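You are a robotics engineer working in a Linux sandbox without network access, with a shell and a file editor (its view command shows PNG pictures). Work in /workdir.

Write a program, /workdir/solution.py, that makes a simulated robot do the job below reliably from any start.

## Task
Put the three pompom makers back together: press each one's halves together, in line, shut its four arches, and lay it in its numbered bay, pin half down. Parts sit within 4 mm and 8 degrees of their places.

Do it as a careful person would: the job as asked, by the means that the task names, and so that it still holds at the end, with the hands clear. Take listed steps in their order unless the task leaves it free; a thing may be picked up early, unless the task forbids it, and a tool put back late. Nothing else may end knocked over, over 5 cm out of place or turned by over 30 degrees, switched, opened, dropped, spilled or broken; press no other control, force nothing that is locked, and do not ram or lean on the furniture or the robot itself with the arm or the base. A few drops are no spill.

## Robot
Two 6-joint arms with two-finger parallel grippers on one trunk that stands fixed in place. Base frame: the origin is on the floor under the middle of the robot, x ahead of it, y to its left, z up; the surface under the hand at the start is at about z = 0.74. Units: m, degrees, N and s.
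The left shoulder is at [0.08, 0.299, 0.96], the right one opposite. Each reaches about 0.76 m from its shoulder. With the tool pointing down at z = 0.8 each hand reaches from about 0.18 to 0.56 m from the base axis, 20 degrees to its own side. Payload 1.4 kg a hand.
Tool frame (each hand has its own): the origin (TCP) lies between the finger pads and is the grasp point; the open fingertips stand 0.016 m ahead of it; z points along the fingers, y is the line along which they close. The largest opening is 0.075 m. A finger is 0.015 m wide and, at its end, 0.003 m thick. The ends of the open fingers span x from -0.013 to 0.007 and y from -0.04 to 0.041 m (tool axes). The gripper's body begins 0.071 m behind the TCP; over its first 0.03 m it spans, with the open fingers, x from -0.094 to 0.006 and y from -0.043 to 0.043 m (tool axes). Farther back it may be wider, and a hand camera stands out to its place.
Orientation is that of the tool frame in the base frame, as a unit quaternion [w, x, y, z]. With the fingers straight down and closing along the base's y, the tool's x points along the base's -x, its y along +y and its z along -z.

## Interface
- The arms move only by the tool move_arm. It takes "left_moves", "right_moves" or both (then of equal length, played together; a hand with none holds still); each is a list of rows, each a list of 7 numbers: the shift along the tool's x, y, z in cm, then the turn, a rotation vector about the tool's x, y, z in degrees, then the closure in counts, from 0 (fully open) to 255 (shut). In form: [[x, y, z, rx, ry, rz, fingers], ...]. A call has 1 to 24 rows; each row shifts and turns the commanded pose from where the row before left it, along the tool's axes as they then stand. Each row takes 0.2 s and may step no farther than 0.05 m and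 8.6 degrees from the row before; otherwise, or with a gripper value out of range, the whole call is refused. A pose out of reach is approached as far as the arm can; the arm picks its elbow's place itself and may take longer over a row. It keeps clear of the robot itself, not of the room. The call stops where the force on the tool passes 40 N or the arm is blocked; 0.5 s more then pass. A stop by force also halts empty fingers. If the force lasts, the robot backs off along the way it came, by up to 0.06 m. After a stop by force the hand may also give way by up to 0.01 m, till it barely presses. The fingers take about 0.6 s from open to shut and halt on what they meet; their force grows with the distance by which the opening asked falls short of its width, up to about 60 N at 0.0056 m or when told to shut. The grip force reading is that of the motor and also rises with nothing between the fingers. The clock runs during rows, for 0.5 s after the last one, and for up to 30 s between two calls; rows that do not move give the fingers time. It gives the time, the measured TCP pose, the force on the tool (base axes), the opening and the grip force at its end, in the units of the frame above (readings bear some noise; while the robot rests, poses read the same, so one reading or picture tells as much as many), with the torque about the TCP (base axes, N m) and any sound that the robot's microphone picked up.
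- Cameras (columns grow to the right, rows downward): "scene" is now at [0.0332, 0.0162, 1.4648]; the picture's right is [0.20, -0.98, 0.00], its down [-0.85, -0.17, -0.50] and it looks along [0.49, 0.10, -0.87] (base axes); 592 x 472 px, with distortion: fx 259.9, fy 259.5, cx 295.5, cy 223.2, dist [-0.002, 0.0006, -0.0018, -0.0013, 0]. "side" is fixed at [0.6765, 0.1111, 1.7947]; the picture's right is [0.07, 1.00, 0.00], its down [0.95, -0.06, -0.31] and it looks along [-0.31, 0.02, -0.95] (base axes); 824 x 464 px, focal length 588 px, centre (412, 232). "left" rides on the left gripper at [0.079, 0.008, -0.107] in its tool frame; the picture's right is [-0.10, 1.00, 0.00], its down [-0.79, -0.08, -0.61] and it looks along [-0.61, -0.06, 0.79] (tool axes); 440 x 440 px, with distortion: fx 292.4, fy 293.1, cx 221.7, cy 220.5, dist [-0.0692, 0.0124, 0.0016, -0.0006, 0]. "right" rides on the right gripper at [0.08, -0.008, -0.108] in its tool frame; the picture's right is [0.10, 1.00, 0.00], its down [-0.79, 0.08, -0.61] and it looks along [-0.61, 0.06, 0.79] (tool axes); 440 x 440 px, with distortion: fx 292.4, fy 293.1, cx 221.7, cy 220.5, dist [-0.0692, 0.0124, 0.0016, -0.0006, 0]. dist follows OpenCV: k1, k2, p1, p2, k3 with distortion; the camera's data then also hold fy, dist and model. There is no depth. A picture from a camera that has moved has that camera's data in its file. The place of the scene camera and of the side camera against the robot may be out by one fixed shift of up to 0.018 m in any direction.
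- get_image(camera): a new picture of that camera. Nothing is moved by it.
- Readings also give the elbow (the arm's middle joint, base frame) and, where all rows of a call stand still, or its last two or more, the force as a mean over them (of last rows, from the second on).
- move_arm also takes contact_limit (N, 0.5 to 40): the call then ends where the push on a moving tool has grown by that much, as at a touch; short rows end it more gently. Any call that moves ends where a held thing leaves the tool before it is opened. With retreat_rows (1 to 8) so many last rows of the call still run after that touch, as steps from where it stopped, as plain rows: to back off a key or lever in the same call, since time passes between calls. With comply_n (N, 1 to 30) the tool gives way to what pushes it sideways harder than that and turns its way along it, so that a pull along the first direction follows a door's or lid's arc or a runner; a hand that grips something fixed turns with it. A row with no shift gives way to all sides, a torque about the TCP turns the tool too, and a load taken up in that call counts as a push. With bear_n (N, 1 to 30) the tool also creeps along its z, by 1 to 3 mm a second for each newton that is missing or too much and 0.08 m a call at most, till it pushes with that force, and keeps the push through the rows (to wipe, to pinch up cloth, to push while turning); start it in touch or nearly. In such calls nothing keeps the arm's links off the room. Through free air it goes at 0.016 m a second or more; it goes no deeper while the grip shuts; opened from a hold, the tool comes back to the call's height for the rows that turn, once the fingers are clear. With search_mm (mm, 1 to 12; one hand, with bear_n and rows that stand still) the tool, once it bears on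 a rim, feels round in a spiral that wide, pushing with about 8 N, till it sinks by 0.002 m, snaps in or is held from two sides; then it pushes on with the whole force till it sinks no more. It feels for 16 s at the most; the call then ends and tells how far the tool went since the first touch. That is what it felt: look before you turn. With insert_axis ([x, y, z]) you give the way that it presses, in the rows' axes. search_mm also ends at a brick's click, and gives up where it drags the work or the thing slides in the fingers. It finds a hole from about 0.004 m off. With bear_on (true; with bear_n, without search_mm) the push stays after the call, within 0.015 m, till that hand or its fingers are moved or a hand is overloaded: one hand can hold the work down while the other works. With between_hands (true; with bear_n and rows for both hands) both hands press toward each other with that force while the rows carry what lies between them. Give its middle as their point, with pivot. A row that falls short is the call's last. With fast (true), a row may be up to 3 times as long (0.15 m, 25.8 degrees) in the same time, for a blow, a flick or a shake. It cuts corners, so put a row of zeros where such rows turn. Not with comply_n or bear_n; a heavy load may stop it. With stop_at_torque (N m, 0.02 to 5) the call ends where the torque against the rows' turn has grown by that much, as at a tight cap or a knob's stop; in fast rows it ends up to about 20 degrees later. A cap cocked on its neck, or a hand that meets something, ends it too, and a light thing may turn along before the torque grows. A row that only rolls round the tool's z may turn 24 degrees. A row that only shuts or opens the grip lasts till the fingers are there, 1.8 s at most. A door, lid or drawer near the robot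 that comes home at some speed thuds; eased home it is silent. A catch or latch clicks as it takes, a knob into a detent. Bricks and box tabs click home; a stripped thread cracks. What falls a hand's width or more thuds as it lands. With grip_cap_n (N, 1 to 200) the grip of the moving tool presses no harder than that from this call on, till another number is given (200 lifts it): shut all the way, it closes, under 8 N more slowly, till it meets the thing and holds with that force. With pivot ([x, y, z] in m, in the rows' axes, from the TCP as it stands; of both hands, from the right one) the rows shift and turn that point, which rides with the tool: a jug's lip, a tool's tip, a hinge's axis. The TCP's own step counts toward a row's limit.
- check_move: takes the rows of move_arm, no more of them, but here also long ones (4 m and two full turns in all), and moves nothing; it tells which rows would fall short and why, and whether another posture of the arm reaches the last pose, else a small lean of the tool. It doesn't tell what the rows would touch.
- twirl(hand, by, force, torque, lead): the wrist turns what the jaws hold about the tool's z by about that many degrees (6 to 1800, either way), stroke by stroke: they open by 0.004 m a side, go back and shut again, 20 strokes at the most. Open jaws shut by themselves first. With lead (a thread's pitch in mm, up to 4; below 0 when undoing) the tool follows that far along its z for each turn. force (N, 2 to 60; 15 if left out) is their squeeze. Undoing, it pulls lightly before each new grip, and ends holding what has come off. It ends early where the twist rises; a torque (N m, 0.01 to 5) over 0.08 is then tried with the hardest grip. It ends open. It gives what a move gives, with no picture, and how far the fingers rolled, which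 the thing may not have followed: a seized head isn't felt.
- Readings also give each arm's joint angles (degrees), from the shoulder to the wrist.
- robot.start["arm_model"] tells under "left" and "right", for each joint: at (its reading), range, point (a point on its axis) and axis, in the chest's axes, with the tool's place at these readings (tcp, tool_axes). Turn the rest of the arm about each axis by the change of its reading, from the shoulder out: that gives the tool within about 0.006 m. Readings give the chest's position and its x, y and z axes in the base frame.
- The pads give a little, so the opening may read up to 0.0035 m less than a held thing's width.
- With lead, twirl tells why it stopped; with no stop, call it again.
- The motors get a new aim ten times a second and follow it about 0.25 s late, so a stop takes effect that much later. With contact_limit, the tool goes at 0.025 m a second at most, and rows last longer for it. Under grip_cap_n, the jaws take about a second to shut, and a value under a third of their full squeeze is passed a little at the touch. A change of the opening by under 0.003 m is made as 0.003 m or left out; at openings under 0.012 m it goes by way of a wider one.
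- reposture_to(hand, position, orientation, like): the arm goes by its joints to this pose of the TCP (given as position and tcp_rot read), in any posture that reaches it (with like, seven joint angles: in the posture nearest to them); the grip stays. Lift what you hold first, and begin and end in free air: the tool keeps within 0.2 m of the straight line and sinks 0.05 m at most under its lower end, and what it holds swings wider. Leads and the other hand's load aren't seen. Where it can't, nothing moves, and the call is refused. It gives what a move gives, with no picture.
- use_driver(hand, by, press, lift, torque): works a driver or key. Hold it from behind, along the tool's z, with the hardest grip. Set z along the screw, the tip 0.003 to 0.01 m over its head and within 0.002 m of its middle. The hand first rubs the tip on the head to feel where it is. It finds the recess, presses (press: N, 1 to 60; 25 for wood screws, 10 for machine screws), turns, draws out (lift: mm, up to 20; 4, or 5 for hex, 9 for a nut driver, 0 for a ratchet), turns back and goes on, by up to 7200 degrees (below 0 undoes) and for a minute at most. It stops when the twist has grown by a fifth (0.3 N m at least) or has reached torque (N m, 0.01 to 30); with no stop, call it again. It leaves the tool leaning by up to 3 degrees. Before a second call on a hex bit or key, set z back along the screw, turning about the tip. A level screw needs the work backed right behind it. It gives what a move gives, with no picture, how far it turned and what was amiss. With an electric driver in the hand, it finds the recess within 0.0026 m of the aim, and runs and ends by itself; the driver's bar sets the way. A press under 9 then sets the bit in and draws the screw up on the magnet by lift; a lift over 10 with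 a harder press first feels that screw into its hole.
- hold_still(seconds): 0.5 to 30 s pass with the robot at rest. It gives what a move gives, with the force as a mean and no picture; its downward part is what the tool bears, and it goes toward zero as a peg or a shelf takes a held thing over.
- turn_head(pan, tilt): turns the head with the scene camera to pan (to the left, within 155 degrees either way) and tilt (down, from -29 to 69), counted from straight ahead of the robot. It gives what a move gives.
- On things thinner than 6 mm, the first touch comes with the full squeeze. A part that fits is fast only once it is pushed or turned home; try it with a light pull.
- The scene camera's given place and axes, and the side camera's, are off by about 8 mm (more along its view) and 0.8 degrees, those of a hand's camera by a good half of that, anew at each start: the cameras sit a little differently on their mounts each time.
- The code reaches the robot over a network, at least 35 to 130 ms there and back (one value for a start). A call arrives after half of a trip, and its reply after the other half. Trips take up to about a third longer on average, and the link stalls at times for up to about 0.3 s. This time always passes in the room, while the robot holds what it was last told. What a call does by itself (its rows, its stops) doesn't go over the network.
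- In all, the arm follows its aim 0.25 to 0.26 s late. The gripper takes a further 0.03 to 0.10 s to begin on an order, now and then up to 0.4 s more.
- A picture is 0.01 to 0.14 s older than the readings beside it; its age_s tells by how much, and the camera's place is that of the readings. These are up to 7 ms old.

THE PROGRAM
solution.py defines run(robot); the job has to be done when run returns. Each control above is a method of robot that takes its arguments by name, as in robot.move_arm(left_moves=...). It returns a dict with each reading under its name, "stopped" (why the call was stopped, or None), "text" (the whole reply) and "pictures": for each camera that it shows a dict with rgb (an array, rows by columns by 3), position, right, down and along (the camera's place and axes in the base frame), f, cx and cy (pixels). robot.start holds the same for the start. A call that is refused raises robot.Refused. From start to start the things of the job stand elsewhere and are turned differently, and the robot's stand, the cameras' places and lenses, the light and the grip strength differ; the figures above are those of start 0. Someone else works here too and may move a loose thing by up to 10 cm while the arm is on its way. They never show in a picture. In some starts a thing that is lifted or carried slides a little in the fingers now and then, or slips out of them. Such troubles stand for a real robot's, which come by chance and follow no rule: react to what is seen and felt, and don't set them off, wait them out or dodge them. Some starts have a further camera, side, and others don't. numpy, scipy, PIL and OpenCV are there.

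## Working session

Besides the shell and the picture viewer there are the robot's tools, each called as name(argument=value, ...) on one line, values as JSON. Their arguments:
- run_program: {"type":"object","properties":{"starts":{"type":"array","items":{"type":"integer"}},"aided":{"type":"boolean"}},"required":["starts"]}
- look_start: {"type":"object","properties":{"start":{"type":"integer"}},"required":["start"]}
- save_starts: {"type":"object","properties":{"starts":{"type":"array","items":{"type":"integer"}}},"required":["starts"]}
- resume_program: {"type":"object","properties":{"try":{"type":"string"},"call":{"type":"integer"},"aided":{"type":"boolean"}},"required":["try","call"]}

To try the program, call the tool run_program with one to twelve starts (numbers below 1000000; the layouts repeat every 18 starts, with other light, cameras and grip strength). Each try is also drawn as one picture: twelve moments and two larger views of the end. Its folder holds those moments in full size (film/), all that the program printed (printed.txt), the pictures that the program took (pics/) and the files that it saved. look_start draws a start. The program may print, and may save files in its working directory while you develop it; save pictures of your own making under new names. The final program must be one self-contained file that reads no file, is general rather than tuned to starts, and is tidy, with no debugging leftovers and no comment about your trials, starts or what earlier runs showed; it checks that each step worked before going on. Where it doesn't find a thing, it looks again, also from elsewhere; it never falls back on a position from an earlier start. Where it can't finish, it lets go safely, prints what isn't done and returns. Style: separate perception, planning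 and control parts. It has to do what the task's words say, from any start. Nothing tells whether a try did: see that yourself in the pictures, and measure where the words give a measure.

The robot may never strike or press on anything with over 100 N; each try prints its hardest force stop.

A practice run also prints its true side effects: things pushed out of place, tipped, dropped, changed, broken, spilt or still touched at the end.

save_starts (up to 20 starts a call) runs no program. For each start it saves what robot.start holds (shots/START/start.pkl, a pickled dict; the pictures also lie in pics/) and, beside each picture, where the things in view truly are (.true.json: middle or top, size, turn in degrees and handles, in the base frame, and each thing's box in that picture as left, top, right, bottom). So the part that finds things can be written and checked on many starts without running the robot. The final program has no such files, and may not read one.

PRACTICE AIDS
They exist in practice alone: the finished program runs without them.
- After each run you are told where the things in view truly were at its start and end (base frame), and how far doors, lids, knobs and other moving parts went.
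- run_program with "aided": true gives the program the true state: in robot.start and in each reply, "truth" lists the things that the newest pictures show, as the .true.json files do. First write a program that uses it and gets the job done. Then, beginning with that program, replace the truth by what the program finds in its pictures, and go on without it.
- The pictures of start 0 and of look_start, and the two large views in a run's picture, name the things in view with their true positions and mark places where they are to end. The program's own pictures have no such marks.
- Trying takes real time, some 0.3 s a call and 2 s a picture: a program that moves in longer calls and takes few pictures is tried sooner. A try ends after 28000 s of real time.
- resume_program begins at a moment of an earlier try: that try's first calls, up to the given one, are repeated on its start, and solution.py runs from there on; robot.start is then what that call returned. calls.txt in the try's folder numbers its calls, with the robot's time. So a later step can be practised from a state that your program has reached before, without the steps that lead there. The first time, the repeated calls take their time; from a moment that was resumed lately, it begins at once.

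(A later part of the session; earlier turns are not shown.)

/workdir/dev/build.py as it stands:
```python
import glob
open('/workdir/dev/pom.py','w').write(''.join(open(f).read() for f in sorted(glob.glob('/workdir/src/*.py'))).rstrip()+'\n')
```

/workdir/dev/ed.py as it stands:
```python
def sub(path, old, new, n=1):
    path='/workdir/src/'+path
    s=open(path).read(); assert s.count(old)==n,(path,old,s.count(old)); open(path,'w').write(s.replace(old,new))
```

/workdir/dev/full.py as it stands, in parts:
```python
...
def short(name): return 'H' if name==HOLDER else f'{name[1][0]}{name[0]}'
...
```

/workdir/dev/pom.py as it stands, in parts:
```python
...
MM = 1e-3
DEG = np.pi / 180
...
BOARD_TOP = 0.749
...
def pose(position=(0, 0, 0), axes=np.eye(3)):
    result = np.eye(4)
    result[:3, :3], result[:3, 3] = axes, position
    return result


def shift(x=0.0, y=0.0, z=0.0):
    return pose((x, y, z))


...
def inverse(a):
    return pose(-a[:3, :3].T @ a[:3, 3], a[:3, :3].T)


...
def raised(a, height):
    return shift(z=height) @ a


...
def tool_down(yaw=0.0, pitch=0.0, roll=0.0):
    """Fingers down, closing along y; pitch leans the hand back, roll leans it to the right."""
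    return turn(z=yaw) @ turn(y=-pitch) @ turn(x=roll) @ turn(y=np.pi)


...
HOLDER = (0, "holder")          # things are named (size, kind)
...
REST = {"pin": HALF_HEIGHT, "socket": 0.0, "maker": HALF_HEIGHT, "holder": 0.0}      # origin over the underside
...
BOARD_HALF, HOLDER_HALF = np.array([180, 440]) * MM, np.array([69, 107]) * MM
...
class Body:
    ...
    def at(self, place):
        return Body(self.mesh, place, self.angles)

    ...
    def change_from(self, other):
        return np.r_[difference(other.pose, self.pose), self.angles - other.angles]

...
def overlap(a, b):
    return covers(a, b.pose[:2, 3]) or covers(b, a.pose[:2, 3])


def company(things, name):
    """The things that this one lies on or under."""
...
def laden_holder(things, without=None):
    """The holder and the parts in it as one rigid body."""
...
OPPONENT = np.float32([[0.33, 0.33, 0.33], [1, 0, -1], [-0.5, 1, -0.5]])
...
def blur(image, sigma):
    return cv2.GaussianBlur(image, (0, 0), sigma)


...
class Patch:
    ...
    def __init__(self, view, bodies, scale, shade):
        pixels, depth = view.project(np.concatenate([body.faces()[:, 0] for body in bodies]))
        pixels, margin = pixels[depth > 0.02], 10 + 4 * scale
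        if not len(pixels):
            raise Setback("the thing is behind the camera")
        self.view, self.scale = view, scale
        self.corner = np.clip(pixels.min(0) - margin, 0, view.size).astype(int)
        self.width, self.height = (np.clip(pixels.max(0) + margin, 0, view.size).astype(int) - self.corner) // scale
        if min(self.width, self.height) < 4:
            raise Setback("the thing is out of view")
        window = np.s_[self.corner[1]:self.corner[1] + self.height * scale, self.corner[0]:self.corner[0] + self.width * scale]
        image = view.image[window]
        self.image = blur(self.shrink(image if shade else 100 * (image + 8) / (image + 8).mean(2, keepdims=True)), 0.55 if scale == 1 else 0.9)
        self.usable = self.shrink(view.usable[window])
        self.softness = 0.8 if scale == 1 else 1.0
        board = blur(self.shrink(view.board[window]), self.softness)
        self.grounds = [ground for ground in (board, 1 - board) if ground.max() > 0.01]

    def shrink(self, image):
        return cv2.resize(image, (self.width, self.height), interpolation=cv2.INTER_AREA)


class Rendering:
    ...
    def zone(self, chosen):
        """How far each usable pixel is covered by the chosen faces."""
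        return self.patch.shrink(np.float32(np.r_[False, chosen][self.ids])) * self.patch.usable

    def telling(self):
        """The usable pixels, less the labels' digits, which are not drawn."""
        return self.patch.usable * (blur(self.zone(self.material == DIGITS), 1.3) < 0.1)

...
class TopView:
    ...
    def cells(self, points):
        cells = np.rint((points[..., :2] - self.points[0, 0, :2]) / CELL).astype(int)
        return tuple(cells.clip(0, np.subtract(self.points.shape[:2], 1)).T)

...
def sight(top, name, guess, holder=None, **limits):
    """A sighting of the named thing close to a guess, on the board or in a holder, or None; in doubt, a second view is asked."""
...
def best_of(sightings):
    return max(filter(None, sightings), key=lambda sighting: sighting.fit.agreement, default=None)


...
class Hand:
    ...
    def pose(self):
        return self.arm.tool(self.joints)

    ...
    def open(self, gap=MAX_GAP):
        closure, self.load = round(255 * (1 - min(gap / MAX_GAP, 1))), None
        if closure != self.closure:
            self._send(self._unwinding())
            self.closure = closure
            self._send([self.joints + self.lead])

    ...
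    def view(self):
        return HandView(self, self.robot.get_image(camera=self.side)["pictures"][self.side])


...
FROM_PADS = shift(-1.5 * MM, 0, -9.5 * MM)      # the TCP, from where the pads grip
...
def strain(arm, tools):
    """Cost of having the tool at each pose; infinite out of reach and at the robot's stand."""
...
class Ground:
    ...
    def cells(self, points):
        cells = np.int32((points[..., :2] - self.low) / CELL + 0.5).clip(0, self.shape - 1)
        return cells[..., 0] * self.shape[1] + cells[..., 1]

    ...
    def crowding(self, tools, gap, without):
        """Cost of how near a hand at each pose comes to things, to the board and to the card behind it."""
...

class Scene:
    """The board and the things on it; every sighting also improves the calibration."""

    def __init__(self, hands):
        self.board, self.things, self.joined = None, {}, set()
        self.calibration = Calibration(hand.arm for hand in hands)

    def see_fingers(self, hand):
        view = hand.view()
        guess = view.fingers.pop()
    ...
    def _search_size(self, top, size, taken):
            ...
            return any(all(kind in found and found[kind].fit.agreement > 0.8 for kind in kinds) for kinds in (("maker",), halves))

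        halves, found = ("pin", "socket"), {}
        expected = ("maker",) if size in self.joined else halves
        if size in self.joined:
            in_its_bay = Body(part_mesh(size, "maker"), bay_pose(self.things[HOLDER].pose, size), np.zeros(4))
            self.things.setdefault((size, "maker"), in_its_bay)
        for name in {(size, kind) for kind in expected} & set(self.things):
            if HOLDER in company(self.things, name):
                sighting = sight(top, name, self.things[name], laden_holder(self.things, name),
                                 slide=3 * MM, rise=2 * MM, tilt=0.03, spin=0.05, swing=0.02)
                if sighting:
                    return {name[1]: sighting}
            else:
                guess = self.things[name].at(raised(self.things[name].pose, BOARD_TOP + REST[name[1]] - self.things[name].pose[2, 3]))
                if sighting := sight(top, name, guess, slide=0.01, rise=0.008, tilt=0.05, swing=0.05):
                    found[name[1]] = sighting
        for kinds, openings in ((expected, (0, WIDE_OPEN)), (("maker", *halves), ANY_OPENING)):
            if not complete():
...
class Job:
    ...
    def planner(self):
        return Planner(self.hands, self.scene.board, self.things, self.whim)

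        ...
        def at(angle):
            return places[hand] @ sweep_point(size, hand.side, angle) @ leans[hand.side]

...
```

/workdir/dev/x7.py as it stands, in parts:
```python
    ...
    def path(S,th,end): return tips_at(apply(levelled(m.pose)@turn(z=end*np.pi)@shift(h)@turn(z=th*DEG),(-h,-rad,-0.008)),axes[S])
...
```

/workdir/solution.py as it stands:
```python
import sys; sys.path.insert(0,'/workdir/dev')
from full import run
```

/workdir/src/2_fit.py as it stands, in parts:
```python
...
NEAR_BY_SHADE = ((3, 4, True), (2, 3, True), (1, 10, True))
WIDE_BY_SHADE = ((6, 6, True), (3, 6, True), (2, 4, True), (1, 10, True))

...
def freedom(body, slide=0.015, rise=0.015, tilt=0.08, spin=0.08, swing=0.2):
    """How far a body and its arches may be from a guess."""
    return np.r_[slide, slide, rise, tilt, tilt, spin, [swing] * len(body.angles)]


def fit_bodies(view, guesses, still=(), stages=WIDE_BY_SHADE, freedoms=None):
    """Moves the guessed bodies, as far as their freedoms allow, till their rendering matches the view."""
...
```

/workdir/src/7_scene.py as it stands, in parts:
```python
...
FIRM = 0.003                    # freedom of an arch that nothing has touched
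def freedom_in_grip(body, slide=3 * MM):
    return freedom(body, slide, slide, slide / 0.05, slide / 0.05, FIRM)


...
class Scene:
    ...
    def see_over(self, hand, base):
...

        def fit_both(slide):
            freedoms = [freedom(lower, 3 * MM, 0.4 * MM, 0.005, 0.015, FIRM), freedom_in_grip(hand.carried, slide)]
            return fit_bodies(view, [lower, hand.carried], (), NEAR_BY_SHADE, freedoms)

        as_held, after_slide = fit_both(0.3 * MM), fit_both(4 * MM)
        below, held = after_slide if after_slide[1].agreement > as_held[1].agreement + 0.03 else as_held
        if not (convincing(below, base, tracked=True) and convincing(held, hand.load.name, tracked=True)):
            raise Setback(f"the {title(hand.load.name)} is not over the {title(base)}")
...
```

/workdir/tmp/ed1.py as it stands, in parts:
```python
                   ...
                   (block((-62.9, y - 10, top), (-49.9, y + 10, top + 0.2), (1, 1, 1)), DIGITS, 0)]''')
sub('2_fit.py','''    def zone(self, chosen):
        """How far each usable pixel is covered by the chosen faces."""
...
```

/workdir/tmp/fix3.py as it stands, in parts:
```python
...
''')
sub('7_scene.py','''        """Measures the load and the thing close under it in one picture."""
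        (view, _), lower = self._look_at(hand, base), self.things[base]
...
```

```bash
cd /workdir; cat src/1_shapes.py | sed -n 1,200p
```

```text
# =============================================================================================
# Shapes (drawn in millimetres)
# =============================================================================================

HUB, ARCH, STEEL, PRINT, WOOD, FINGER, DIGITS = range(7)
LABEL = {38: 7, 48: 8, 58: 9}
HOLDER = (0, "holder")          # things are named (size, kind)
HALF_HEIGHT = 16 * MM           # a half's origin lies in the plane where the halves meet
REST = {"pin": HALF_HEIGHT, "socket": 0.0, "maker": HALF_HEIGHT, "holder": 0.0}      # origin over the underside
WIDE_OPEN = 169 * DEG
APPARENT = {38: 1.012, 48: 1.003, 58: 1.0}      # the brighter the plastic, the larger it looks
BOARD_HALF, HOLDER_HALF = np.array([180, 440]) * MM, np.array([69, 107]) * MM
BAY_FLOOR, HOLDER_TOP = 7 * MM, 20.4 * MM
BAY_PLACE = {38: (9 * MM, 74 * MM), 48: (9 * MM, 10 * MM), 58: (9 * MM, -64 * MM)}


@dataclass(frozen=True)
class Mesh:
    """Triangles with a material and a link each; link k > 0 turns about hinges[k - 1]."""
    faces: np.ndarray
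    material: np.ndarray
    link: np.ndarray
    hinges: np.ndarray


def build_mesh(pieces, hinges=(), scale=1.0):
    counts = [len(faces) for faces, _, _ in pieces]
    return Mesh(np.concatenate([p[0] for p in pieces]) * scale * MM, np.repeat([p[1] for p in pieces], counts),
                np.repeat([p[2] for p in pieces], counts), np.reshape(hinges, (-1, 3)) * scale * MM)


def loft(rings, endless=False):
    """Outward-facing triangles between successive closed rings."""
    rings = np.asarray(rings, float)
    k, n, _ = rings.shape
    i, j = np.meshgrid(np.arange(k if endless else k - 1), np.arange(n), indexing="ij")
    a, b, c, d = i * n + j, i * n + (j + 1) % n, (i + 1) % k * n + (j + 1) % n, (i + 1) % k * n + j
    corners = np.concatenate([np.stack([a, b, c], -1), np.stack([a, c, d], -1)])
    faces = [rings.reshape(-1, 3)[corners.reshape(-1, 3)]]
    for ring in () if endless else (rings[0], rings[-1][::-1]):
        faces.append(np.stack([np.roll(ring, -1, 0), ring, np.broadcast_to(ring.mean(0), ring.shape)], 1))
    faces = np.concatenate(faces)
    return faces if np.linalg.det(faces).sum() > 0 else faces[:, ::-1]


def at_height(outline, z):
    return np.c_[outline, np.full(len(outline), z)]


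def lathe(profile, x=0.0, sides=14):
    around = np.arange(sides) * 2 * np.pi / sides
    return loft([at_height(polar(radius, around) + (x, 0), z) for radius, z in profile])


def wall(xs, inner, outer, bottom, top):
    return loft([[(x, a, bottom), (x, b, bottom), (x, b, top), (x, a, top)]
                 for x, a, b in np.broadcast(xs, inner, outer)])


def block(low, high, cells):
    faces = []
    for k, (side, order) in product(range(3), ((high, 1), (low, -1))):
        i, j = (k + 1) % 3, (k + 2) % 3
        grid = np.full((cells[i] + 1, cells[j] + 1, 3), float(side[k]))
        grid[..., i] = np.linspace(low[i], high[i], cells[i] + 1)[:, None]
        grid[..., j] = np.linspace(low[j], high[j], cells[j] + 1)
        a, b, c, d = grid[:-1, :-1], grid[1:, :-1], grid[1:, 1:], grid[:-1, 1:]
        both = np.concatenate([np.stack([a, b, c], 2), np.stack([a, c, d], 2)])
        faces.append(both.reshape(-1, 3, 3)[:, ::order])
    return np.concatenate(faces)


def hinge_reach(size):
    """From the middle of a maker to a hinge."""
    return (size / 2 + 10) * MM


def disc_width(size):
    return 0.746 * size * MM


def hub_faces(size):
    """One end of the bar and one side of the pierced disc."""
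    h = hinge_reach(size) / MM
    width = np.r_[np.linspace(0.133 * size, 5.25, 9), 4.7, 3.15, 0.8]
    faces = [wall(np.r_[np.linspace(0, h, 9), h + 2.4, h + 4.2, h + 5.25], -width, width, 0, 3)]
    for first, middle, last in ((10, 50, 70), (70, 90, 110), (110, 130, 170)):
        around = np.linspace(first, last, 13) * DEG
        rim = polar(size * (0.373 - 0.0175 * (1 - np.abs(np.cos(6 * around))) ** 1.5), around)
        rim = np.r_[rim, rim[-1:] * 0.75, rim[-1:] * 0.5, [[0, 0]], rim[:1] * 0.5, rim[:1] * 0.75]
        centre = polar(0.258 * size, middle * DEG)
        hole = centre + 0.056 * size * (rim - centre) / np.linalg.norm(rim - centre, axis=1)[:, None]
        rings = [at_height(rim, 0.4), at_height(rim, 2.55), at_height(hole, 2.55), at_height(hole, 0.4)]
        faces.append(loft(rings, endless=True))
    return np.concatenate(faces)


def arch_faces(size):
    """A shut arch: the trough, the arm to the hinge at +x, the barrel and the catch."""
    h, outer, inner = hinge_reach(size) / MM, size / 2 + 0.58, 0.198 * size
    across = polar(1, np.linspace(0, np.pi, 11)).round(9)
    across = np.sign(across) * np.abs(across) ** 0.35
    profile = np.r_[across * ((outer - inner) / 2, 7.55), across[::-1] * ((outer - inner) / 2 - 2.1, 6.55)]
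    profile += (outer + inner) / 2, 8.3
    trough = loft([np.c_[polar(profile[:, 0], a) + (0, 0.52), profile[:, 1]] for a in np.linspace(0, np.pi, 17)])
    catch_x = np.r_[np.linspace(inner, h - 6.3, 5), h + np.array([-3.5, 0.5, 4.8, 9.9])]
    catch_y = np.r_[[0.62] * 5, 4.9, 5.5, 4.65, 6.8]
    catch = wall(catch_x, catch_y, catch_y + np.r_[[2.3] * 5, [1.7] * 4], 3.8, 15.35)
    arm = wall(np.linspace(-h, -inner, 6), 0.62, 2.92, 3.8, 15.35)
    return np.concatenate([trough, catch, arm, lathe([(4.95, 3.8), (4.95, 15.35)], -h)]) * (-1, -1, 1)


def half_pieces(size, socket, first_link=1):
    h = hinge_reach(size) / MM
    pieces = [(lathe([(6.4, 2.9), (5, 5.5), (3.65, 16)]), HUB, 0), (lathe([(3.5, -0.05), (3.5, 0.1)], sides=8), PRINT, 0)]
    if not socket:
        pieces.append((lathe([(1.35, 16), (1.35, 24.3), (0.7, 25.3)], sides=8), STEEL, 0))
    for link, sign in enumerate((1, -1), first_link):
        pieces += [(hub_faces(size) * (sign, sign, 1), HUB, 0), (arch_faces(size) * (sign, sign, 1), ARCH, link),
                   (lathe([(2, -0.2), (2, 16.05)], sign * h, 10), STEEL, 0)]
    if socket:
        return [(((0, 0, 16) + faces * (1, 1, -1))[:, ::-1], material, link) for faces, material, link in pieces]
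    return [(faces - (0, 0, 16), material, link) for faces, material, link in pieces]


@lru_cache(None)
def part_mesh(size, kind):
    """A "pin" half, a "socket" half or a whole "maker". An arch's angle is 0 when shut."""
    h = hinge_reach(size) / MM
    hinges = [(h, 0, 0), (-h, 0, 0)]
    if kind == "maker":
        return build_mesh(half_pieces(size, False) + half_pieces(size, True, 3), hinges * 2, APPARENT[size])
    return build_mesh(half_pieces(size, kind == "socket"), hinges, APPARENT[size])


@lru_cache(None)
def holder_mesh():
    top, floor, pieces, edge = HOLDER_TOP / MM, BAY_FLOOR / MM, [], 107
    for size in SIZES:
        x, y = np.divide(BAY_PLACE[size], MM)
        near, far, right, left = x - size / 2 - 23.1, x + size / 2 + 23.1, y - size / 2 - 2.3, y + size / 2 + 2.3
        pieces += [(block((-69, left, 0), (69, edge, top), (8, 1, 2)), WOOD, 0),
                   (block((-69, right, 0), (near, left, top), (2, 3, 2)), WOOD, 0),
                   (block((far, right, 0), (69, left, top), (1, 3, 2)), WOOD, 0),
                   (block((near, right, 0), (far, left, floor), (8, 5, 1)), HUB, 0),
                   (block((-65.6, y - 18.1, top), (-47.2, y + 18.1, top + 0.1), (4, 6, 1)), LABEL[size], 0),
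                   (block((-62.9, y - 10, top), (-49.9, y + 10, top + 0.2), (1, 1, 1)), DIGITS, 0)]
        edge = right
    return build_mesh(pieces + [(block((-69, -107, 0), (69, edge, top), (8, 1, 2)), WOOD, 0)])


def title(name):
    return "holder" if name == HOLDER else f"{name[0]} mm {name[1]}" + " half" * (name[1] != "maker")


def on_board(board, points, margin=0.0):
    return (np.abs(apply(inverse(board), points)[..., :2]) < BOARD_HALF - margin).all(-1)


def bay_pose(holder, size):
    """Where a maker lies in its bay."""
    return levelled(holder) @ shift(*BAY_PLACE[size], BAY_FLOOR + HALF_HEIGHT)


def finger_mesh(gap):
    """The two wedge-shaped fingers in the tool frame."""
    z = np.r_[16, 15, 13, 10, np.linspace(5, -50, 12)]
    rounding = np.r_[4.45, 2.2, 0.7, [0] * 13]
    front = np.interp(z, (-50, 16), (10.6, 8.2)) - rounding
    back = np.interp(z, (-50, 16), (-51.6, -5.25)) + rounding
    thick = np.interp(z, (-50, -20, 0, 13, 16), (19, 7.4, 3.35, 2.05, 0.4))
    one = loft([[(a, 0, h), ((2 * a + b) / 3, 0, h), ((a + 2 * b) / 3, 0, h), (b, 0, h), (b, t, h), (a, t, h), (a, t / 2, h)]
                for a, b, t, h in zip(front, back, thick, z)]) + (0, gap / MM / 2, 0)
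    return build_mesh([(one, FINGER, 0), ((one * (1, -1, 1))[:, ::-1], FINGER, 0)])


def box_corners(xs, ys, zs):
    return np.array(list(product(xs, ys, zs)), float) * MM


class Body:
    """A mesh at a pose, with the angles of its arches."""

    def __init__(self, mesh, place, angles=()):
        self.mesh, self.pose, self.angles = mesh, place.copy(), np.array(angles, float)

    def at(self, place):
        return Body(self.mesh, place, self.angles)

    def facing(self, yaw):
        """The same part, described so that its x axis points to the side of this direction."""
        if abs(wrap(yaw_of(self.pose) - yaw)) <= np.pi / 2:
            return self
        return Body(self.mesh, self.pose @ turn(z=np.pi), self.angles.reshape(-1, 2)[:, ::-1].ravel())

    def faces(self):
        faces = self.mesh.faces.copy()
        for link, (angle, hinge) in enumerate(zip(self.angles, self.mesh.hinges), 1):
            own = self.mesh.link == link
```

```bash
cd /workdir; export OMP_NUM_THREADS=1; grep -n "WIDE_BY_SHADE" src/*.py; cat > /tmp/e.py <<'E'
import sys; sys.path.insert(0,'/workdir/dev')
from ed import sub
sub('2_fit.py',"WIDE_BY_SHADE = (","CLOSE_BY_SHADE, CLOSEST_BY_SHADE = NEAR_BY_SHADE[1:], ((1, 12, True),)\nWIDE_BY_SHADE = (")
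sub('7_scene.py','''        def fit_both(slide):
            freedoms = [freedom(lower, 3 * MM, 0.4 * MM, 0.005, 0.015, FIRM), freedom_in_grip(hand.carried, slide)]
            return fit_bodies(view, [lower, hand.carried], (), NEAR_BY_SHADE, freedoms)

        as_held, after_slide = fit_both(0.3 * MM), fit_both(4 * MM)
        below, held = after_slide if after_slide[1].agreement > as_held[1].agreement + 0.03 else as_held
''','''        def fit_both(stages, slide=0.3 * MM):
            freedoms = [freedom(lower, 3 * MM, 0.4 * MM, 0.005, 0.015, FIRM), freedom_in_grip(hand.carried, slide)]
            return fit_bodies(view, [lower, hand.carried], (), stages, freedoms)

        # In coarse pixels, the little that shows of the lower thing is easily mistaken for the shadow beside it.
        as_held = max(fit_both(CLOSE_BY_SHADE), fit_both(CLOSEST_BY_SHADE), key=lambda fits: fits[0].agreement)
        after_slide = fit_both(NEAR_BY_SHADE, 4 * MM)
        below, held = after_slide if any(a.agreement > b.agreement + 0.03 for a, b in zip(after_slide, as_held)) else as_held
''')
E
python /tmp/e.py; python dev/build.py; dev/lg.sh 035_start128 355 400 200 | cut -c1-200 | head -30
```

```text
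src/2_fit.py:13:WIDE_BY_SHADE = ((6, 6, True), (3, 6, True), (2, 4, True), (1, 10, True))
src/2_fit.py:264:def fit_bodies(view, guesses, still=(), stages=WIDE_BY_SHADE, freedoms=None):
#355  locate r m48 0.80[1.2 -0.6 0.7 | -0.8 -0.2 0.1] 0.84[-0.6 0.6 0.0 | -0.1 0.1 0.2] -> (493.2,-73.5,23.8 yaw 179.2 tilt 0.4) [-1. -0. -0. -0.] -- err [ 3.23 -2.18 -0.25] -1 tt0
#355 SEATED 48 [1.3 0.8 1.2 | 0.1 -0.3 -0.3] bay [1.   1.67 1.  ] 0 tt0 [0.0, 0.0, 0.0, 0.0] [ 0.  0.  1. -1.]
#373 SURVEY 5 fits [0.92, 0.89, 0.9, 0.86, 0.86]
#373     H (481.7,-83.6,0.4 yaw -0.2 tilt 0.1) [] lm16 chi 0.3/0.7 err [ 1.75 -0.61  0.36] -0 tt0
#373     s58 (340.1,-371.6,-1.2 yaw 8.0 tilt 3.4) [170. 169.] lm3 chi 2.5/0.2 err [ 0.81 -3.61 -1.23] -1 tt0
#373     m38 (493.1,-8.0,22.0 yaw 178.8 tilt 0.3) [-1. -0. -1. -0.] -- err [ 4.09  0.29 -1.96] -0 tt0
#373     p58 (249.8,314.2,16.8 yaw -149.8 tilt 0.8) [181. 170.] lm2 chi 0.9/0.4 err [3.16 1.5  0.76] -1 tt0
#373     m48 (491.2,-71.8,24.1 yaw 179.2 tilt 0.8) [-1. -0.  0.  0.] -- err [ 1.15 -0.49  0.07] -1 tt0
#373 ROUTE p58 left cost 0.2 pitch 0 head 40 True (249.8,314.2,16.8 yaw -149.8 tilt 0.8) -> (327.5,122.0,16.0 yaw -70.0 tilt 0.0)
#376  locate l p58 0.90[3.2 -0.9 -1.1 | -0.7 0.1 -0.3] -> (252.6,313.4,15.7 yaw -150.1 tilt 0.5) [180. 170.] lm3 chi 0.9/1.2 err [ 5.97  0.73 -0.26] -1 tt0
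#377 !!! Looking again, because the left hand was stopped: out of reach.
#399 SURVEY 5 fits [0.9, 0.89, 0.92, 0.83, 0.83]
#399     H (481.4,-85.3,-0.0 yaw -0.5 tilt 0.1) [] lm20 chi 0.1/0.9 err [ 1.42 -2.29 -0.03] -1 tt0
#399     s58 (340.0,-371.3,-0.7 yaw 8.1 tilt 3.5) [170. 169.] lm4 chi 2.6/0.3 err [ 0.63 -3.3  -0.74] -1 tt0
#399     m38 (493.8,-8.8,21.5 yaw 178.9 tilt 0.2) [-1. -1. -1. -0.] -- err [ 4.81 -0.43 -2.52] -0 tt0
#399     p58 (249.9,314.4,17.0 yaw -149.8 tilt 0.9) [180. 170.] lm4 chi 1.0/0.6 err [3.22 1.71 1.04] -1 tt0
#399     m48 (491.7,-72.7,23.9 yaw 179.2 tilt 1.0) [-1.  0.  0.  0.] -- err [ 1.74 -1.42 -0.11] -1 tt0
#399 ROUTE p58 left cost 0.2 pitch 0 head 100 True (249.9,314.4,17.0 yaw -149.8 tilt 0.9) -> (327.5,122.0,16.0 yaw -70.0 tilt 0.0)
```

```bash
cd /workdir; sed -n 200,260p src/1_shapes.py; cat src/4_calib.py; awk '{print length}' dev/pom.py | sort -n | tail -5 | tr '\n' ' '; awk 'length>130' dev/pom.py | wc -l; python - <<'E'
import ast,re,collections
s=open('/workdir/dev/pom.py').read(); t=ast.parse(s)
names=set()
for n in ast.walk(t):
    if isinstance(n,(ast.FunctionDef,ast.ClassDef)): names.add(n.name)
    elif isinstance(n,ast.Name) and isinstance(n.ctx,ast.Store): names.add(n.id)
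    elif isinstance(n,ast.Attribute) and isinstance(n.ctx,ast.Store): names.add(n.attr)
    elif isinstance(n,ast.alias): names.add(n.asname or n.name)
    elif isinstance(n,ast.arg): names.add(n.arg)
print([n for n in names if len(re.findall(r'\b'+n+r'\b',s))<2])
E
```

```text
            own = self.mesh.link == link
            faces[own] = (faces[own] - hinge) @ rotation((0, 0, angle)).T + hinge
        return apply(self.pose, faces)

    def motion(self, points, links):
        """How points on these links move with shift, rotation and arch angles."""
        rates = np.zeros((len(points), 6 + len(self.angles), 3))
        rates[:, :3] = np.eye(3)
        rates[:, 3:6] = np.cross(np.eye(3), (points - self.pose[:3, 3])[:, None])
        for link, hinge in enumerate(apply(self.pose, self.mesh.hinges), 1):
            rates[links == link, 5 + link] = np.cross(self.pose[:3, 2], points[links == link] - hinge)
        return rates

    def change_from(self, other):
        return np.r_[difference(other.pose, self.pose), self.angles - other.angles]

    def changed(self, change):
        return Body(self.mesh, displaced(self.pose, change), self.angles + change[6:])


def joined(size, pin, socket):
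    """The maker that these halves form, where the socket half is."""
    return Body(part_mesh(size, "maker"), socket.pose, np.r_[pin.facing(yaw_of(socket.pose)).angles, socket.angles])


def covers(body, point, within=8 * MM):
    """Whether a point lies this close to the body, seen from above."""
    return np.linalg.norm(body.faces()[:, 0, :2] - point, axis=1).min() < within


def overlap(a, b):
    return covers(a, b.pose[:2, 3]) or covers(b, a.pose[:2, 3])


def company(things, name):
    """The things that this one lies on or under."""
    def together(a, b):
        if a == HOLDER:
            return (np.abs(apply(inverse(things[a].pose), things[b].pose[:3, 3])[:2]) < HOLDER_HALF + 0.01).all()
        return together(b, a) if b == HOLDER else distance(things[a].pose, things[b].pose) < 0.04

    return [other for other in things if other != name and together(name, other)]


def laden_holder(things, without=None):
    """The holder and the parts in it as one rigid body."""
    holder = things[HOLDER]
    faces, material = [holder_mesh().faces], [holder_mesh().material]
    for name in set(company(things, HOLDER)) - {without}:
        faces.append(apply(inverse(holder.pose), things[name].faces()))
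        material.append(np.where(things[name].mesh.material == ARCH, LABEL[name[0]], things[name].mesh.material))
    material = np.concatenate(material)
    return Body(Mesh(np.concatenate(faces), material, 0 * material, np.zeros((0, 3))), holder.pose)


# =============================================================================================
# Calibration: where the hands and their cameras truly are
# =============================================================================================

MOVING_JOINTS = [0, 1, 3, 4, 5, 6]
ELBOW, LEAST_BEND = 2, 31 * DEG         # a straighter elbow follows its commands poorly
EASY_POSTURE = np.array([0, 20, 90, 60, 90, 0]) * DEG


class ArmModel:
    """Kinematics of one arm, as read and as corrected by the errors estimated so far."""

    OFFSETS, GAINS, BASE, CAMERA = slice(0, 6), slice(6, 12), slice(12, 18), slice(18, 24)
    SPREAD = np.r_[np.array([1.5, 2, 2, 4, 2.5, 2.5]) * DEG, [0.002, 0.008, 0.008, 0.01, 0.005, 0.003],
                   [0.015] * 3, [0.5 * DEG] * 3, [0.005] * 3, [0.5 * DEG] * 3]

    def __init__(self, start, side):
        model = start["arm_model"][side]
        chest = pose(start["chest position"], np.array(start["chest axes"]).T)
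        self.rest = np.array(model["at"])[MOVING_JOINTS] * DEG
        self.limits = np.array(model["range"])[MOVING_JOINTS] * DEG
        self.limits[ELBOW, 0] = LEAST_BEND
        self.points = apply(chest, np.array(model["point"])[MOVING_JOINTS])
        self.axes = np.array(model["axis"])[MOVING_JOINTS] @ chest[:3, :3].T
        self.axes /= np.linalg.norm(self.axes, axis=1)[:, None]
        self.tool_at_rest = chest @ pose(model["tcp"], Rotation.from_matrix(np.array(model["tool_axes"]).T).as_matrix())
        self.twists = np.zeros((6, 4, 4))
        self.twists[:, :3, :3], self.twists[:, :3, 3] = np.cross(np.eye(3), self.axes[:, None]), np.cross(self.points, self.axes)
        self.errors = np.zeros(len(self.SPREAD))
        self.given_mount = inverse(self.tool(self.rest, False)) @ camera_pose(start["pictures"][side])

    def forward(self, joints, true=True):
        """Pose of the tool and its rates of change with the joints, for one posture or many."""
        errors = self.errors * true
        swings = (joints - self.rest + errors[self.OFFSETS] + errors[self.GAINS] * (joints - EASY_POSTURE))[..., None, None]
        steps = np.eye(4) + np.sin(swings) * self.twists + (1 - np.cos(swings)) * (self.twists @ self.twists)
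        links = [displaced(pose(self.points[0]), errors[self.BASE]) @ pose(-self.points[0])]
        for joint in range(6):
            links.append(links[-1] @ steps[..., joint, :, :])
        tool, links = links[-1] @ self.tool_at_rest, np.stack(links[1:], -3)
        axes = (links[..., :3, :3] @ self.axes[..., None])[..., 0]
        levers = tool[..., None, :3, 3] - (links[..., :3, :3] @ self.points[..., None])[..., 0] - links[..., :3, 3]
        return tool, np.concatenate([np.cross(axes, levers), axes], -1).swapaxes(-1, -2)

    def tool(self, joints, true=True):
        return self.forward(joints, true)[0]

    def solve(self, goals, seeds, within=2e-5, rounds=25):
        """Joints for many tool poses, and which of them are reached."""
        joints, pending = np.array(seeds, float), np.arange(len(goals))
        for _ in range(rounds):
            if not len(pending):
                break
            tools, rates = self.forward(joints[pending])
            errors = difference(tools, goals[pending])
            far = np.abs(errors).max(1) > within
            pending, rates, errors = pending[far], rates[far], errors[far, :, None]
            steps = np.linalg.solve(rates.swapaxes(1, 2) @ rates + 1e-5 * np.eye(6), rates.swapaxes(1, 2) @ errors)[..., 0]
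            steps *= np.minimum(1, 0.5 / np.abs(steps).max(1, keepdims=True))
            joints[pending] = np.clip(joints[pending] + steps, *self.limits.T)
        return joints, ~np.isin(np.arange(len(goals)), pending)

    def posture(self, goals):
        """A first guess of the joints for these tool poses."""
        outward = goals[:, :2, 3] - 0.2 * goals[:, :2, 2] - self.points[0, :2]
        bearing = np.arctan2(outward[:, 1], outward[:, 0])
        seeds = np.tile(EASY_POSTURE, (len(goals), 1))
        seeds[:, 0] = bearing * self.axes[0, 2]
        seeds[:, 5] = wrap(bearing - heading_of(goals)) * (self.axes[5] @ self.tool_at_rest[:3, 2])
        return seeds

    def reach(self, goal, seed=None):
        """Joints for one tool pose."""
        joints, reached = self.solve(goal[None], self.posture(goal[None]) if seed is None else [seed])
        if not reached[0]:
            raise Setback("a place is out of reach")
        return joints[0]

    def ease(self, joints):
        """How far the joints are from their limits."""
        return np.minimum(joints - self.limits[:, 0], self.limits[:, 1] - joints).min(-1)

    def mount(self):
        return displaced(self.given_mount, self.errors[self.CAMERA])

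    def camera(self, joints):
        return self.tool(joints) @ self.mount()

    def sensitivity(self, joints, point):
        """How a point fixed to the camera shifts and turns with each error."""
        def about(centre):
            return np.block([[np.eye(3), np.cross(np.eye(3), point - centre).T], [np.zeros((3, 3)), np.eye(3)]])

        tool, rates = self.forward(joints)
        rates = about(tool[:3, 3]) @ rates
        return np.c_[rates, rates * (joints - EASY_POSTURE), about(self.points[0]),
                     about(apply(tool, self.mount()[:3, 3])) @ np.kron(np.eye(2), tool[:3, :3])]


@dataclass(eq=False)
class Landmark:
    """The level pose of a thing for as long as it lies still."""
    pose: np.ndarray


@dataclass
class Record:
    """A sighting of a landmark; whitening scales its misfit by its noise, the three parts that tell of the level first."""
    arm: ArmModel
    joints: np.ndarray
    in_camera: np.ndarray
    landmark: Landmark
    whitening: np.ndarray


class Calibration:
    """Fits both arms' errors to the latest sightings of things that lie level on the board; stray sightings count little."""

    PLAY = np.r_[1.2 * MM, 1.2 * MM, 0.8 * MM, [0.45 * DEG] * 3]
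    LEVEL_FIRST, FREE = [2, 3, 4, 0, 1, 5], [0, 1, 5]
    MEMORY = 80

    def __init__(self, arms):
        self.arms, self.landmarks, self.records, self.tips = list(arms), {}, [], {}

    def forget(self, name):
        self.landmarks.pop(name, None)

    def see_fingers(self, arm, tip_in_camera):
        """Takes in where the camera sees the point between the fingertips."""
        self.tips[arm] = tip_in_camera

    def see_lying(self, arm, joints, name, in_camera, fit, height):
        """Takes in a sighting of a thing that should lie level with its origin at this height."""
        seen = arm.camera(joints) @ in_camera
        place, known = level(*seen[:2, 3], height, yaw_of(seen)), self.landmarks.get(name)
        if not known or distance(known.pose, place) > 0.08 or abs(wrap(yaw_of(known.pose) - yaw_of(place))) > 20 * DEG:
            self.landmarks[name] = Landmark(place)
        ray = np.r_[(seen - arm.camera(joints))[:3, 3], 0, 0, 0]
        noise = 4 * fit.covariance[:6, :6] + np.diag(self.PLAY ** 2) + np.outer(ray, ray) * 0.005 ** 2
        noise *= np.interp(fit.agreement, (0.6, 0.85), (3, 1)) ** 2
        order = np.eye(6)[self.LEVEL_FIRST]
        whitening = np.linalg.solve(np.linalg.cholesky(order @ noise @ order.T), order)
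        self.records = self.records[1 - self.MEMORY:] + [Record(arm, joints, in_camera, self.landmarks[name], whitening)]

    def _slot(self, arm):
        return self.arms.index(arm) * len(arm.SPREAD) + np.arange(len(arm.SPREAD))

    def _firm_equations(self, count):
        """Misfits and their rates of change for what is never in doubt: errors are small, and the fingertips are on the tool."""
        spread = np.tile(ArmModel.SPREAD, len(self.arms))
        misfits, rates = [np.concatenate([arm.errors for arm in self.arms]) / spread], [np.eye(len(spread), count) / spread[:, None]]
        for arm, tip in self.tips.items():
            mount, rate = arm.mount(), np.zeros((3, count))
            rate[:, self._slot(arm)[arm.CAMERA]] = np.c_[np.eye(3), np.cross(np.eye(3), mount[:3, :3] @ tip).T]
            misfits.append((apply(mount, tip) - (0, 0, TIP)) / (0.4 * MM))
            rates.append(rate / (0.4 * MM))
        return np.concatenate(misfits), np.concatenate(rates)

    def _sighting_equations(self, slots, count):
        misfits, rates = np.zeros((len(self.records), 6)), np.zeros((len(self.records), 6, count))
        for record, misfit, rate in zip(self.records, misfits, rates):
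            seen = record.arm.camera(record.joints) @ record.in_camera
            misfit[:] = record.whitening @ difference(record.landmark.pose, seen)
            rate[:, self._slot(record.arm)] = record.whitening @ record.arm.sensitivity(record.joints, seen[:3, 3])
            rate[:, slots[record.landmark]] = -record.whitening[:, self.FREE]
        return misfits, rates

    def solve(self):
        """Least squares, reweighted first mildly and then sharply against sightings that disagree; the latest count most."""
        landmarks, first = dict.fromkeys(record.landmark for record in self.records), len(self.arms) * len(ArmModel.SPREAD)
        slots = {landmark: first + 3 * index + np.arange(3) for index, landmark in enumerate(landmarks)}
        count, freshness = first + 3 * len(slots), 0.5 + 0.5 * 0.8 ** np.arange(len(self.records))[::-1, None]
        weights = np.ones((len(self.records), 6))
        for sharpness in (0.5, 1):
            firm, firm_rates = self._firm_equations(count)
            misfits, rates = self._sighting_equations(slots, count)
            for _ in range(10):
                roots = np.sqrt(weights * freshness)
                rows = np.r_[firm_rates, (rates * roots[..., None]).reshape(-1, count)]
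                change = -np.linalg.solve(rows.T @ rows, rows.T @ np.r_[firm, (misfits * roots).ravel()])
                left = np.cumsum((misfits + rates @ change) ** 2, 1)[:, [2, 2, 2, 5, 5, 5]]
                weights = (1 + left / 9) ** -sharpness
            for arm in self.arms:
                arm.errors = arm.errors + change[self._slot(arm)]
            for landmark, slot in slots.items():
                landmark.pose = displaced(landmark.pose, change[slot] @ np.eye(6)[self.FREE])
141 142 143 144 145 22
[]
```

```bash
cd /workdir; awk 'length>130 {print FILENAME":"FNR": "$0}' src/*.py
```

```text
src/2_fit.py:143:         self.image = blur(self.shrink(image if shade else 100 * (image + 8) / (image + 8).mean(2, keepdims=True)), 0.55 if scale == 1 else 0.9)
src/2_fit.py:191:         traits = np.float32(np.c_[self.normals / (0.3 if fine else 0.8), (self.centres - self.centres.mean(0)) / (0.015 if fine else 0.06)])
src/2_fit.py:223:         flow = np.float32((rates[..., :2] - rates[..., 2:] * local[..., :2] / local[..., 2:]) / local[..., 2:] * view.focal / patch.scale)
src/2_fit.py:241:         seen, drawn = (((image - blur(image, 2.5)) @ OPPONENT.T)[near] for image in (blur(self.patch.image, 0.7), blur(self.image, 0.7)))
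src/2_fit.py:278:             active = np.flatnonzero(blur(drawn.zone(drawn.owner < len(bodies)), 1.3) * (drawn.telling() if scale == 1 else patch.usable) > 0.02)
src/2_fit.py:284:             weight = gain * np.sqrt(patch.usable.ravel()[active] / (1 + misfit / (noise * (6 if scale == 1 else 20))) / (10 * noise))
src/2_fit.py:302:         if tried[-1][0].agreement > enough or any(np.abs(tried[-1][0].body.change_from(fits[0].body)).max() < 3e-3 for fits in tried[:-1]):
src/3_find.py:237:         astray = abs(fit.body.change_from(guess)[2]) > 1.2 * limits["rise"] + 2 * MM or top.off_limits[top.cells(fit.body.pose[:3, 3])]
src/4_calib.py:153:         misfits, rates = [np.concatenate([arm.errors for arm in self.arms]) / spread], [np.eye(len(spread), count) / spread[:, None]]
src/6_plan.py:21:     """A way to grip a part: the pads' height on it, its width there, the cost of each heading, and how much deeper it is tried first."""
src/6_plan.py:38:         options = list(product(np.unique([*self.headings, *np.negative([*self.headings])]), (0, 180), (-20, -10, 0, 10, 20, 28, 35, 40, 45)))
src/6_plan.py:39:         grips = np.array([shift(z=self.height) @ tool_down((heading + flip) * DEG, pitch * DEG) @ FROM_PADS for heading, flip, pitch in options])
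src/6_plan.py:282:             cost = strain(hand.arm, tools).max(1) + self.ground.crowding(tools[:, :5], 0.0, without).max(1) + (pitches / (25 * DEG)) ** 2
src/6_plan.py:337:         camera = board[:3, 3] + (-BOARD_HALF[0] - 0.045 - height * np.tan(pitch), hand.sign * (outward + short) + sideways, height)
src/7_scene.py:46:                 self.things[other] = self.things[other].at(body.pose @ inverse(self.things[HOLDER].pose) @ self.things[other].pose)
src/7_scene.py:116:                 guess = self.things[name].at(raised(self.things[name].pose, BOARD_TOP + REST[name[1]] - self.things[name].pose[2, 3]))
src/7_scene.py:122:                     rivals = [kind for kind, other in found.items() if kind == sighting.name[1] or overlap(other.fit.body, sighting.fit.body)]
src/7_scene.py:124:                         found = {kind: other for kind, other in found.items() if kind not in rivals} | {sighting.name[1]: sighting}
src/8_job.py:15:     """How a part goes home: lined up at some height within some play along x and y, and sent a little beyond; it may stay this short."""
src/8_job.py:174:             if np.abs(offset[3:]).max() > 3 * DEG * leniency or np.abs(offset[:3] - (0, 0, fitting.hover)).max() > 8 * MM * leniency:
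src/8_job.py:290:         at_hand = [size for size in todo if (size, "maker") in self.things or {(size, "pin"), (size, "socket")} <= set(self.things)]
src/8_job.py:300:         size, bench = min(((size, planner.bench(size)) for size in at_hand), key=lambda entry: entry[1].cost + self.begun[entry[0]])
```

```bash
cd /workdir; export OMP_NUM_THREADS=1; cp dev/pom.py tmp/pom_036_before_wrap.py; cat > /tmp/e.py <<'E'
import sys; sys.path.insert(0,'/workdir/dev')
from ed import sub
sub('2_fit.py','''        image = view.image[window]
        self.image = blur(self.shrink(image if shade else 100 * (image + 8) / (image + 8).mean(2, keepdims=True)), 0.55 if scale == 1 else 0.9)
''','''        image = view.image[window]
        if not shade:
            image = 100 * (image + 8) / (image + 8).mean(2, keepdims=True)
        self.image = blur(self.shrink(image), 0.55 if scale == 1 else 0.9)
''')
sub('2_fit.py','''        traits = np.float32(np.c_[self.normals / (0.3 if fine else 0.8), (self.centres - self.centres.mean(0)) / (0.015 if fine else 0.06)])
''','''        bend, reach = (0.3, 0.015) if fine else (0.8, 0.06)
        traits = np.float32(np.c_[self.normals / bend, (self.centres - self.centres.mean(0)) / reach])
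''')
sub('2_fit.py','''        flow = np.float32((rates[..., :2] - rates[..., 2:] * local[..., :2] / local[..., 2:]) / local[..., 2:] * view.focal / patch.scale)
''','''        across = rates[..., :2] - rates[..., 2:] * local[..., :2] / local[..., 2:]
        flow = np.float32(across / local[..., 2:] * view.focal / patch.scale)
''')
sub('2_fit.py','''        seen, drawn = (((image - blur(image, 2.5)) @ OPPONENT.T)[near] for image in (blur(self.patch.image, 0.7), blur(self.image, 0.7)))
''','''        images = blur(self.patch.image, 0.7), blur(self.image, 0.7)
        seen, drawn = (((image - blur(image, 2.5)) @ OPPONENT.T)[near] for image in images)
''')
sub('2_fit.py','''            active = np.flatnonzero(blur(drawn.zone(drawn.owner < len(bodies)), 1.3) * (drawn.telling() if scale == 1 else patch.usable) > 0.02)
''','''            counted = drawn.telling() if scale == 1 else patch.usable
            active = np.flatnonzero(blur(drawn.zone(drawn.owner < len(bodies)), 1.3) * counted > 0.02)
''')
sub('2_fit.py','''            weight = gain * np.sqrt(patch.usable.ravel()[active] / (1 + misfit / (noise * (6 if scale == 1 else 20))) / (10 * noise))
''','''            doubt = 1 + misfit / (noise * (6 if scale == 1 else 20))
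            weight = gain * np.sqrt(patch.usable.ravel()[active] / doubt / (10 * noise))
''')
sub('2_fit.py','''        if tried[-1][0].agreement > enough or any(np.abs(tried[-1][0].body.change_from(fits[0].body)).max() < 3e-3 for fits in tried[:-1]):
''','''        *earlier, latest = (fits[0] for fits in tried)
        if latest.agreement > enough or any(np.abs(latest.body.change_from(fit.body)).max() < 3e-3 for fit in earlier):
''')
sub('3_find.py','''        astray = abs(fit.body.change_from(guess)[2]) > 1.2 * limits["rise"] + 2 * MM or top.off_limits[top.cells(fit.body.pose[:3, 3])]
''','''        risen = abs(fit.body.change_from(guess)[2])
        astray = risen > 1.2 * limits["rise"] + 2 * MM or top.off_limits[top.cells(fit.body.pose[:3, 3])]
''')
sub('4_calib.py','''        misfits, rates = [np.concatenate([arm.errors for arm in self.arms]) / spread], [np.eye(len(spread), count) / spread[:, None]]
''','''        misfits = [np.concatenate([arm.errors for arm in self.arms]) / spread]
        rates = [np.eye(len(spread), count) / spread[:, None]]
''')
sub('6_plan.py','''    """A way to grip a part: the pads' height on it, its width there, the cost of each heading, and how much deeper it is tried first."""
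''','''    """A way to grip a part: the pads' height on it, its width there, the cost of each heading,
    and how much deeper it is tried first."""
''')
sub('6_plan.py','''        options = list(product(np.unique([*self.headings, *np.negative([*self.headings])]), (0, 180), (-20, -10, 0, 10, 20, 28, 35, 40, 45)))
        grips = np.array([shift(z=self.height) @ tool_down((heading + flip) * DEG, pitch * DEG) @ FROM_PADS for heading, flip, pitch in options])
''','''        headings = np.unique([*self.headings, *np.negative([*self.headings])])
        options = list(product(headings, (0, 180), (-20, -10, 0, 10, 20, 28, 35, 40, 45)))
        grips = np.array([shift(z=self.height) @ tool_down((heading + flip) * DEG, pitch * DEG) @ FROM_PADS
                          for heading, flip, pitch in options])
''')
sub('6_plan.py','''            cost = strain(hand.arm, tools).max(1) + self.ground.crowding(tools[:, :5], 0.0, without).max(1) + (pitches / (25 * DEG)) ** 2
''','''            crowding = self.ground.crowding(tools[:, :5], 0.0, without).max(1)
            cost = strain(hand.arm, tools).max(1) + crowding + (pitches / (25 * DEG)) ** 2
''')
sub('6_plan.py','''        camera = board[:3, 3] + (-BOARD_HALF[0] - 0.045 - height * np.tan(pitch), hand.sign * (outward + short) + sideways, height)
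''','''        before = BOARD_HALF[0] + 0.045 + height * np.tan(pitch)
        camera = board[:3, 3] + (-before, hand.sign * (outward + short) + sideways, height)
''')
sub('7_scene.py','''                self.things[other] = self.things[other].at(body.pose @ inverse(self.things[HOLDER].pose) @ self.things[other].pose)
''','''                inside = self.things[other]
                self.things[other] = inside.at(body.pose @ inverse(self.things[HOLDER].pose) @ inside.pose)
''')
sub('7_scene.py','''            if HOLDER in company(self.things, name):
                sighting = sight(top, name, self.things[name], laden_holder(self.things, name),
''','''            last = self.things[name]
            if HOLDER in company(self.things, name):
                sighting = sight(top, name, last, laden_holder(self.things, name),
''')
sub('7_scene.py','''                guess = self.things[name].at(raised(self.things[name].pose, BOARD_TOP + REST[name[1]] - self.things[name].pose[2, 3]))
''','''                guess = last.at(raised(last.pose, BOARD_TOP + REST[name[1]] - last.pose[2, 3]))
''')
sub('7_scene.py','''                    rivals = [kind for kind, other in found.items() if kind == sighting.name[1] or overlap(other.fit.body, sighting.fit.body)]
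                    if best_of([*map(found.get, rivals), sighting]) is sighting:
                        found = {kind: other for kind, other in found.items() if kind not in rivals} | {sighting.name[1]: sighting}
''','''                    found = with_sighting(found, sighting)
''')
sub('7_scene.py','''class Scene:
''','''def with_sighting(found, sighting):
    """The sightings by kind, with this one in place of those of its kind or at its place, if it is better than they."""
    own = sighting.name[1]
    rivals = [kind for kind, other in found.items() if kind == own or overlap(other.fit.body, sighting.fit.body)]
    if best_of([*map(found.get, rivals), sighting]) is not sighting:
        return found
    return {kind: other for kind, other in found.items() if kind not in rivals} | {own: sighting}


class Scene:
''')
sub('8_job.py','''    """How a part goes home: lined up at some height within some play along x and y, and sent a little beyond; it may stay this short."""
''','''    """How a part goes home: lined up at some height within some play along x and y,
    and sent a little beyond its seat; it may stay this short of it."""
''')
sub('8_job.py','''            if np.abs(offset[3:]).max() > 3 * DEG * leniency or np.abs(offset[:3] - (0, 0, fitting.hover)).max() > 8 * MM * leniency:
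''','''            askew, astray = np.abs(offset[3:]).max(), np.abs(offset[:3] - (0, 0, fitting.hover)).max()
            if askew > 3 * DEG * leniency or astray > 8 * MM * leniency:
''')
sub('8_job.py','''        at_hand = [size for size in todo if (size, "maker") in self.things or {(size, "pin"), (size, "socket")} <= set(self.things)]
''','''        seen = set(self.things)
        at_hand = [size for size in todo if (size, "maker") in seen or {(size, "pin"), (size, "socket")} <= seen]
''')
sub('8_job.py','''        size, bench = min(((size, planner.bench(size)) for size in at_hand), key=lambda entry: entry[1].cost + self.begun[entry[0]])
''','''        benches = {size: planner.bench(size) for size in at_hand}
        size = min(benches, key=lambda size: benches[size].cost + self.begun[size])
        bench = benches[size]
''')
E
python /tmp/e.py; python dev/build.py; awk 'length>130' dev/pom.py | wc -l; python -c "import ast;ast.parse(open('dev/pom.py').read())"; cat dev/t2.sh; cat dev/t13.py
```

```text
0
#!/bin/bash
cd /workdir/dev; export OMP_NUM_THREADS=1
python t2.py 0 "$@" > ../tmp/t2_0.txt 2>&1 & python t2.py 1 "$@" > ../tmp/t2_1.txt 2>&1; wait; sort ../tmp/t2_[01].txt | cut -c1-260
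"""Re-runs the first survey of each saved try."""
from case import *
import full
from full import G,err,short
class R: n=0; last={}
seen={}
for d in sorted(glob.glob('/workdir/runs/0[23]*')):
    fs=sorted(glob.glob(d+'/c0[12]*search_parts.pkl'))
    if fs and int(d.split('/')[-1][:3])>=23: seen[int(d.split('start')[1])]=fs[0]
k,m=int(sys.argv[1]),int(sys.argv[2]); only=[int(x) for x in sys.argv[3:]]
for i,(n,f) in enumerate(sorted(seen.items())):
    if i%m!=k or only and n not in only: continue
    try: s,a,kw,tr=case(f)
    except Exception as e: print(n,'unloadable',e); continue
    r=R(); r.truth=tr; G['robot']=r; t=time.time(); full.FITS.clear()
    Scene.search_parts.__wrapped__(s,*a); out=[]
    for size in SIZES:
        for kind in('pin','socket'):
            b=s.things.get((size,kind)); tp=full.true_pose((size,kind))
            out.append('MISSING' if b is None else '?' if tp is None else f"{np.linalg.norm(b.pose[:2,3]-tp[0][:2])*1e3:.0f}")
    print(n,n%18,f'{time.time()-t:.0f}s',len(full.FITS),' '.join(out),flush=True)
```

```bash
cd /workdir; cp dev/pom.py solution.py; cp dev/pom.py tmp/sol_036.py; md5sum solution.py
```

```text
c747b8b5b62caedd14319a81ba078b3e  solution.py
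```

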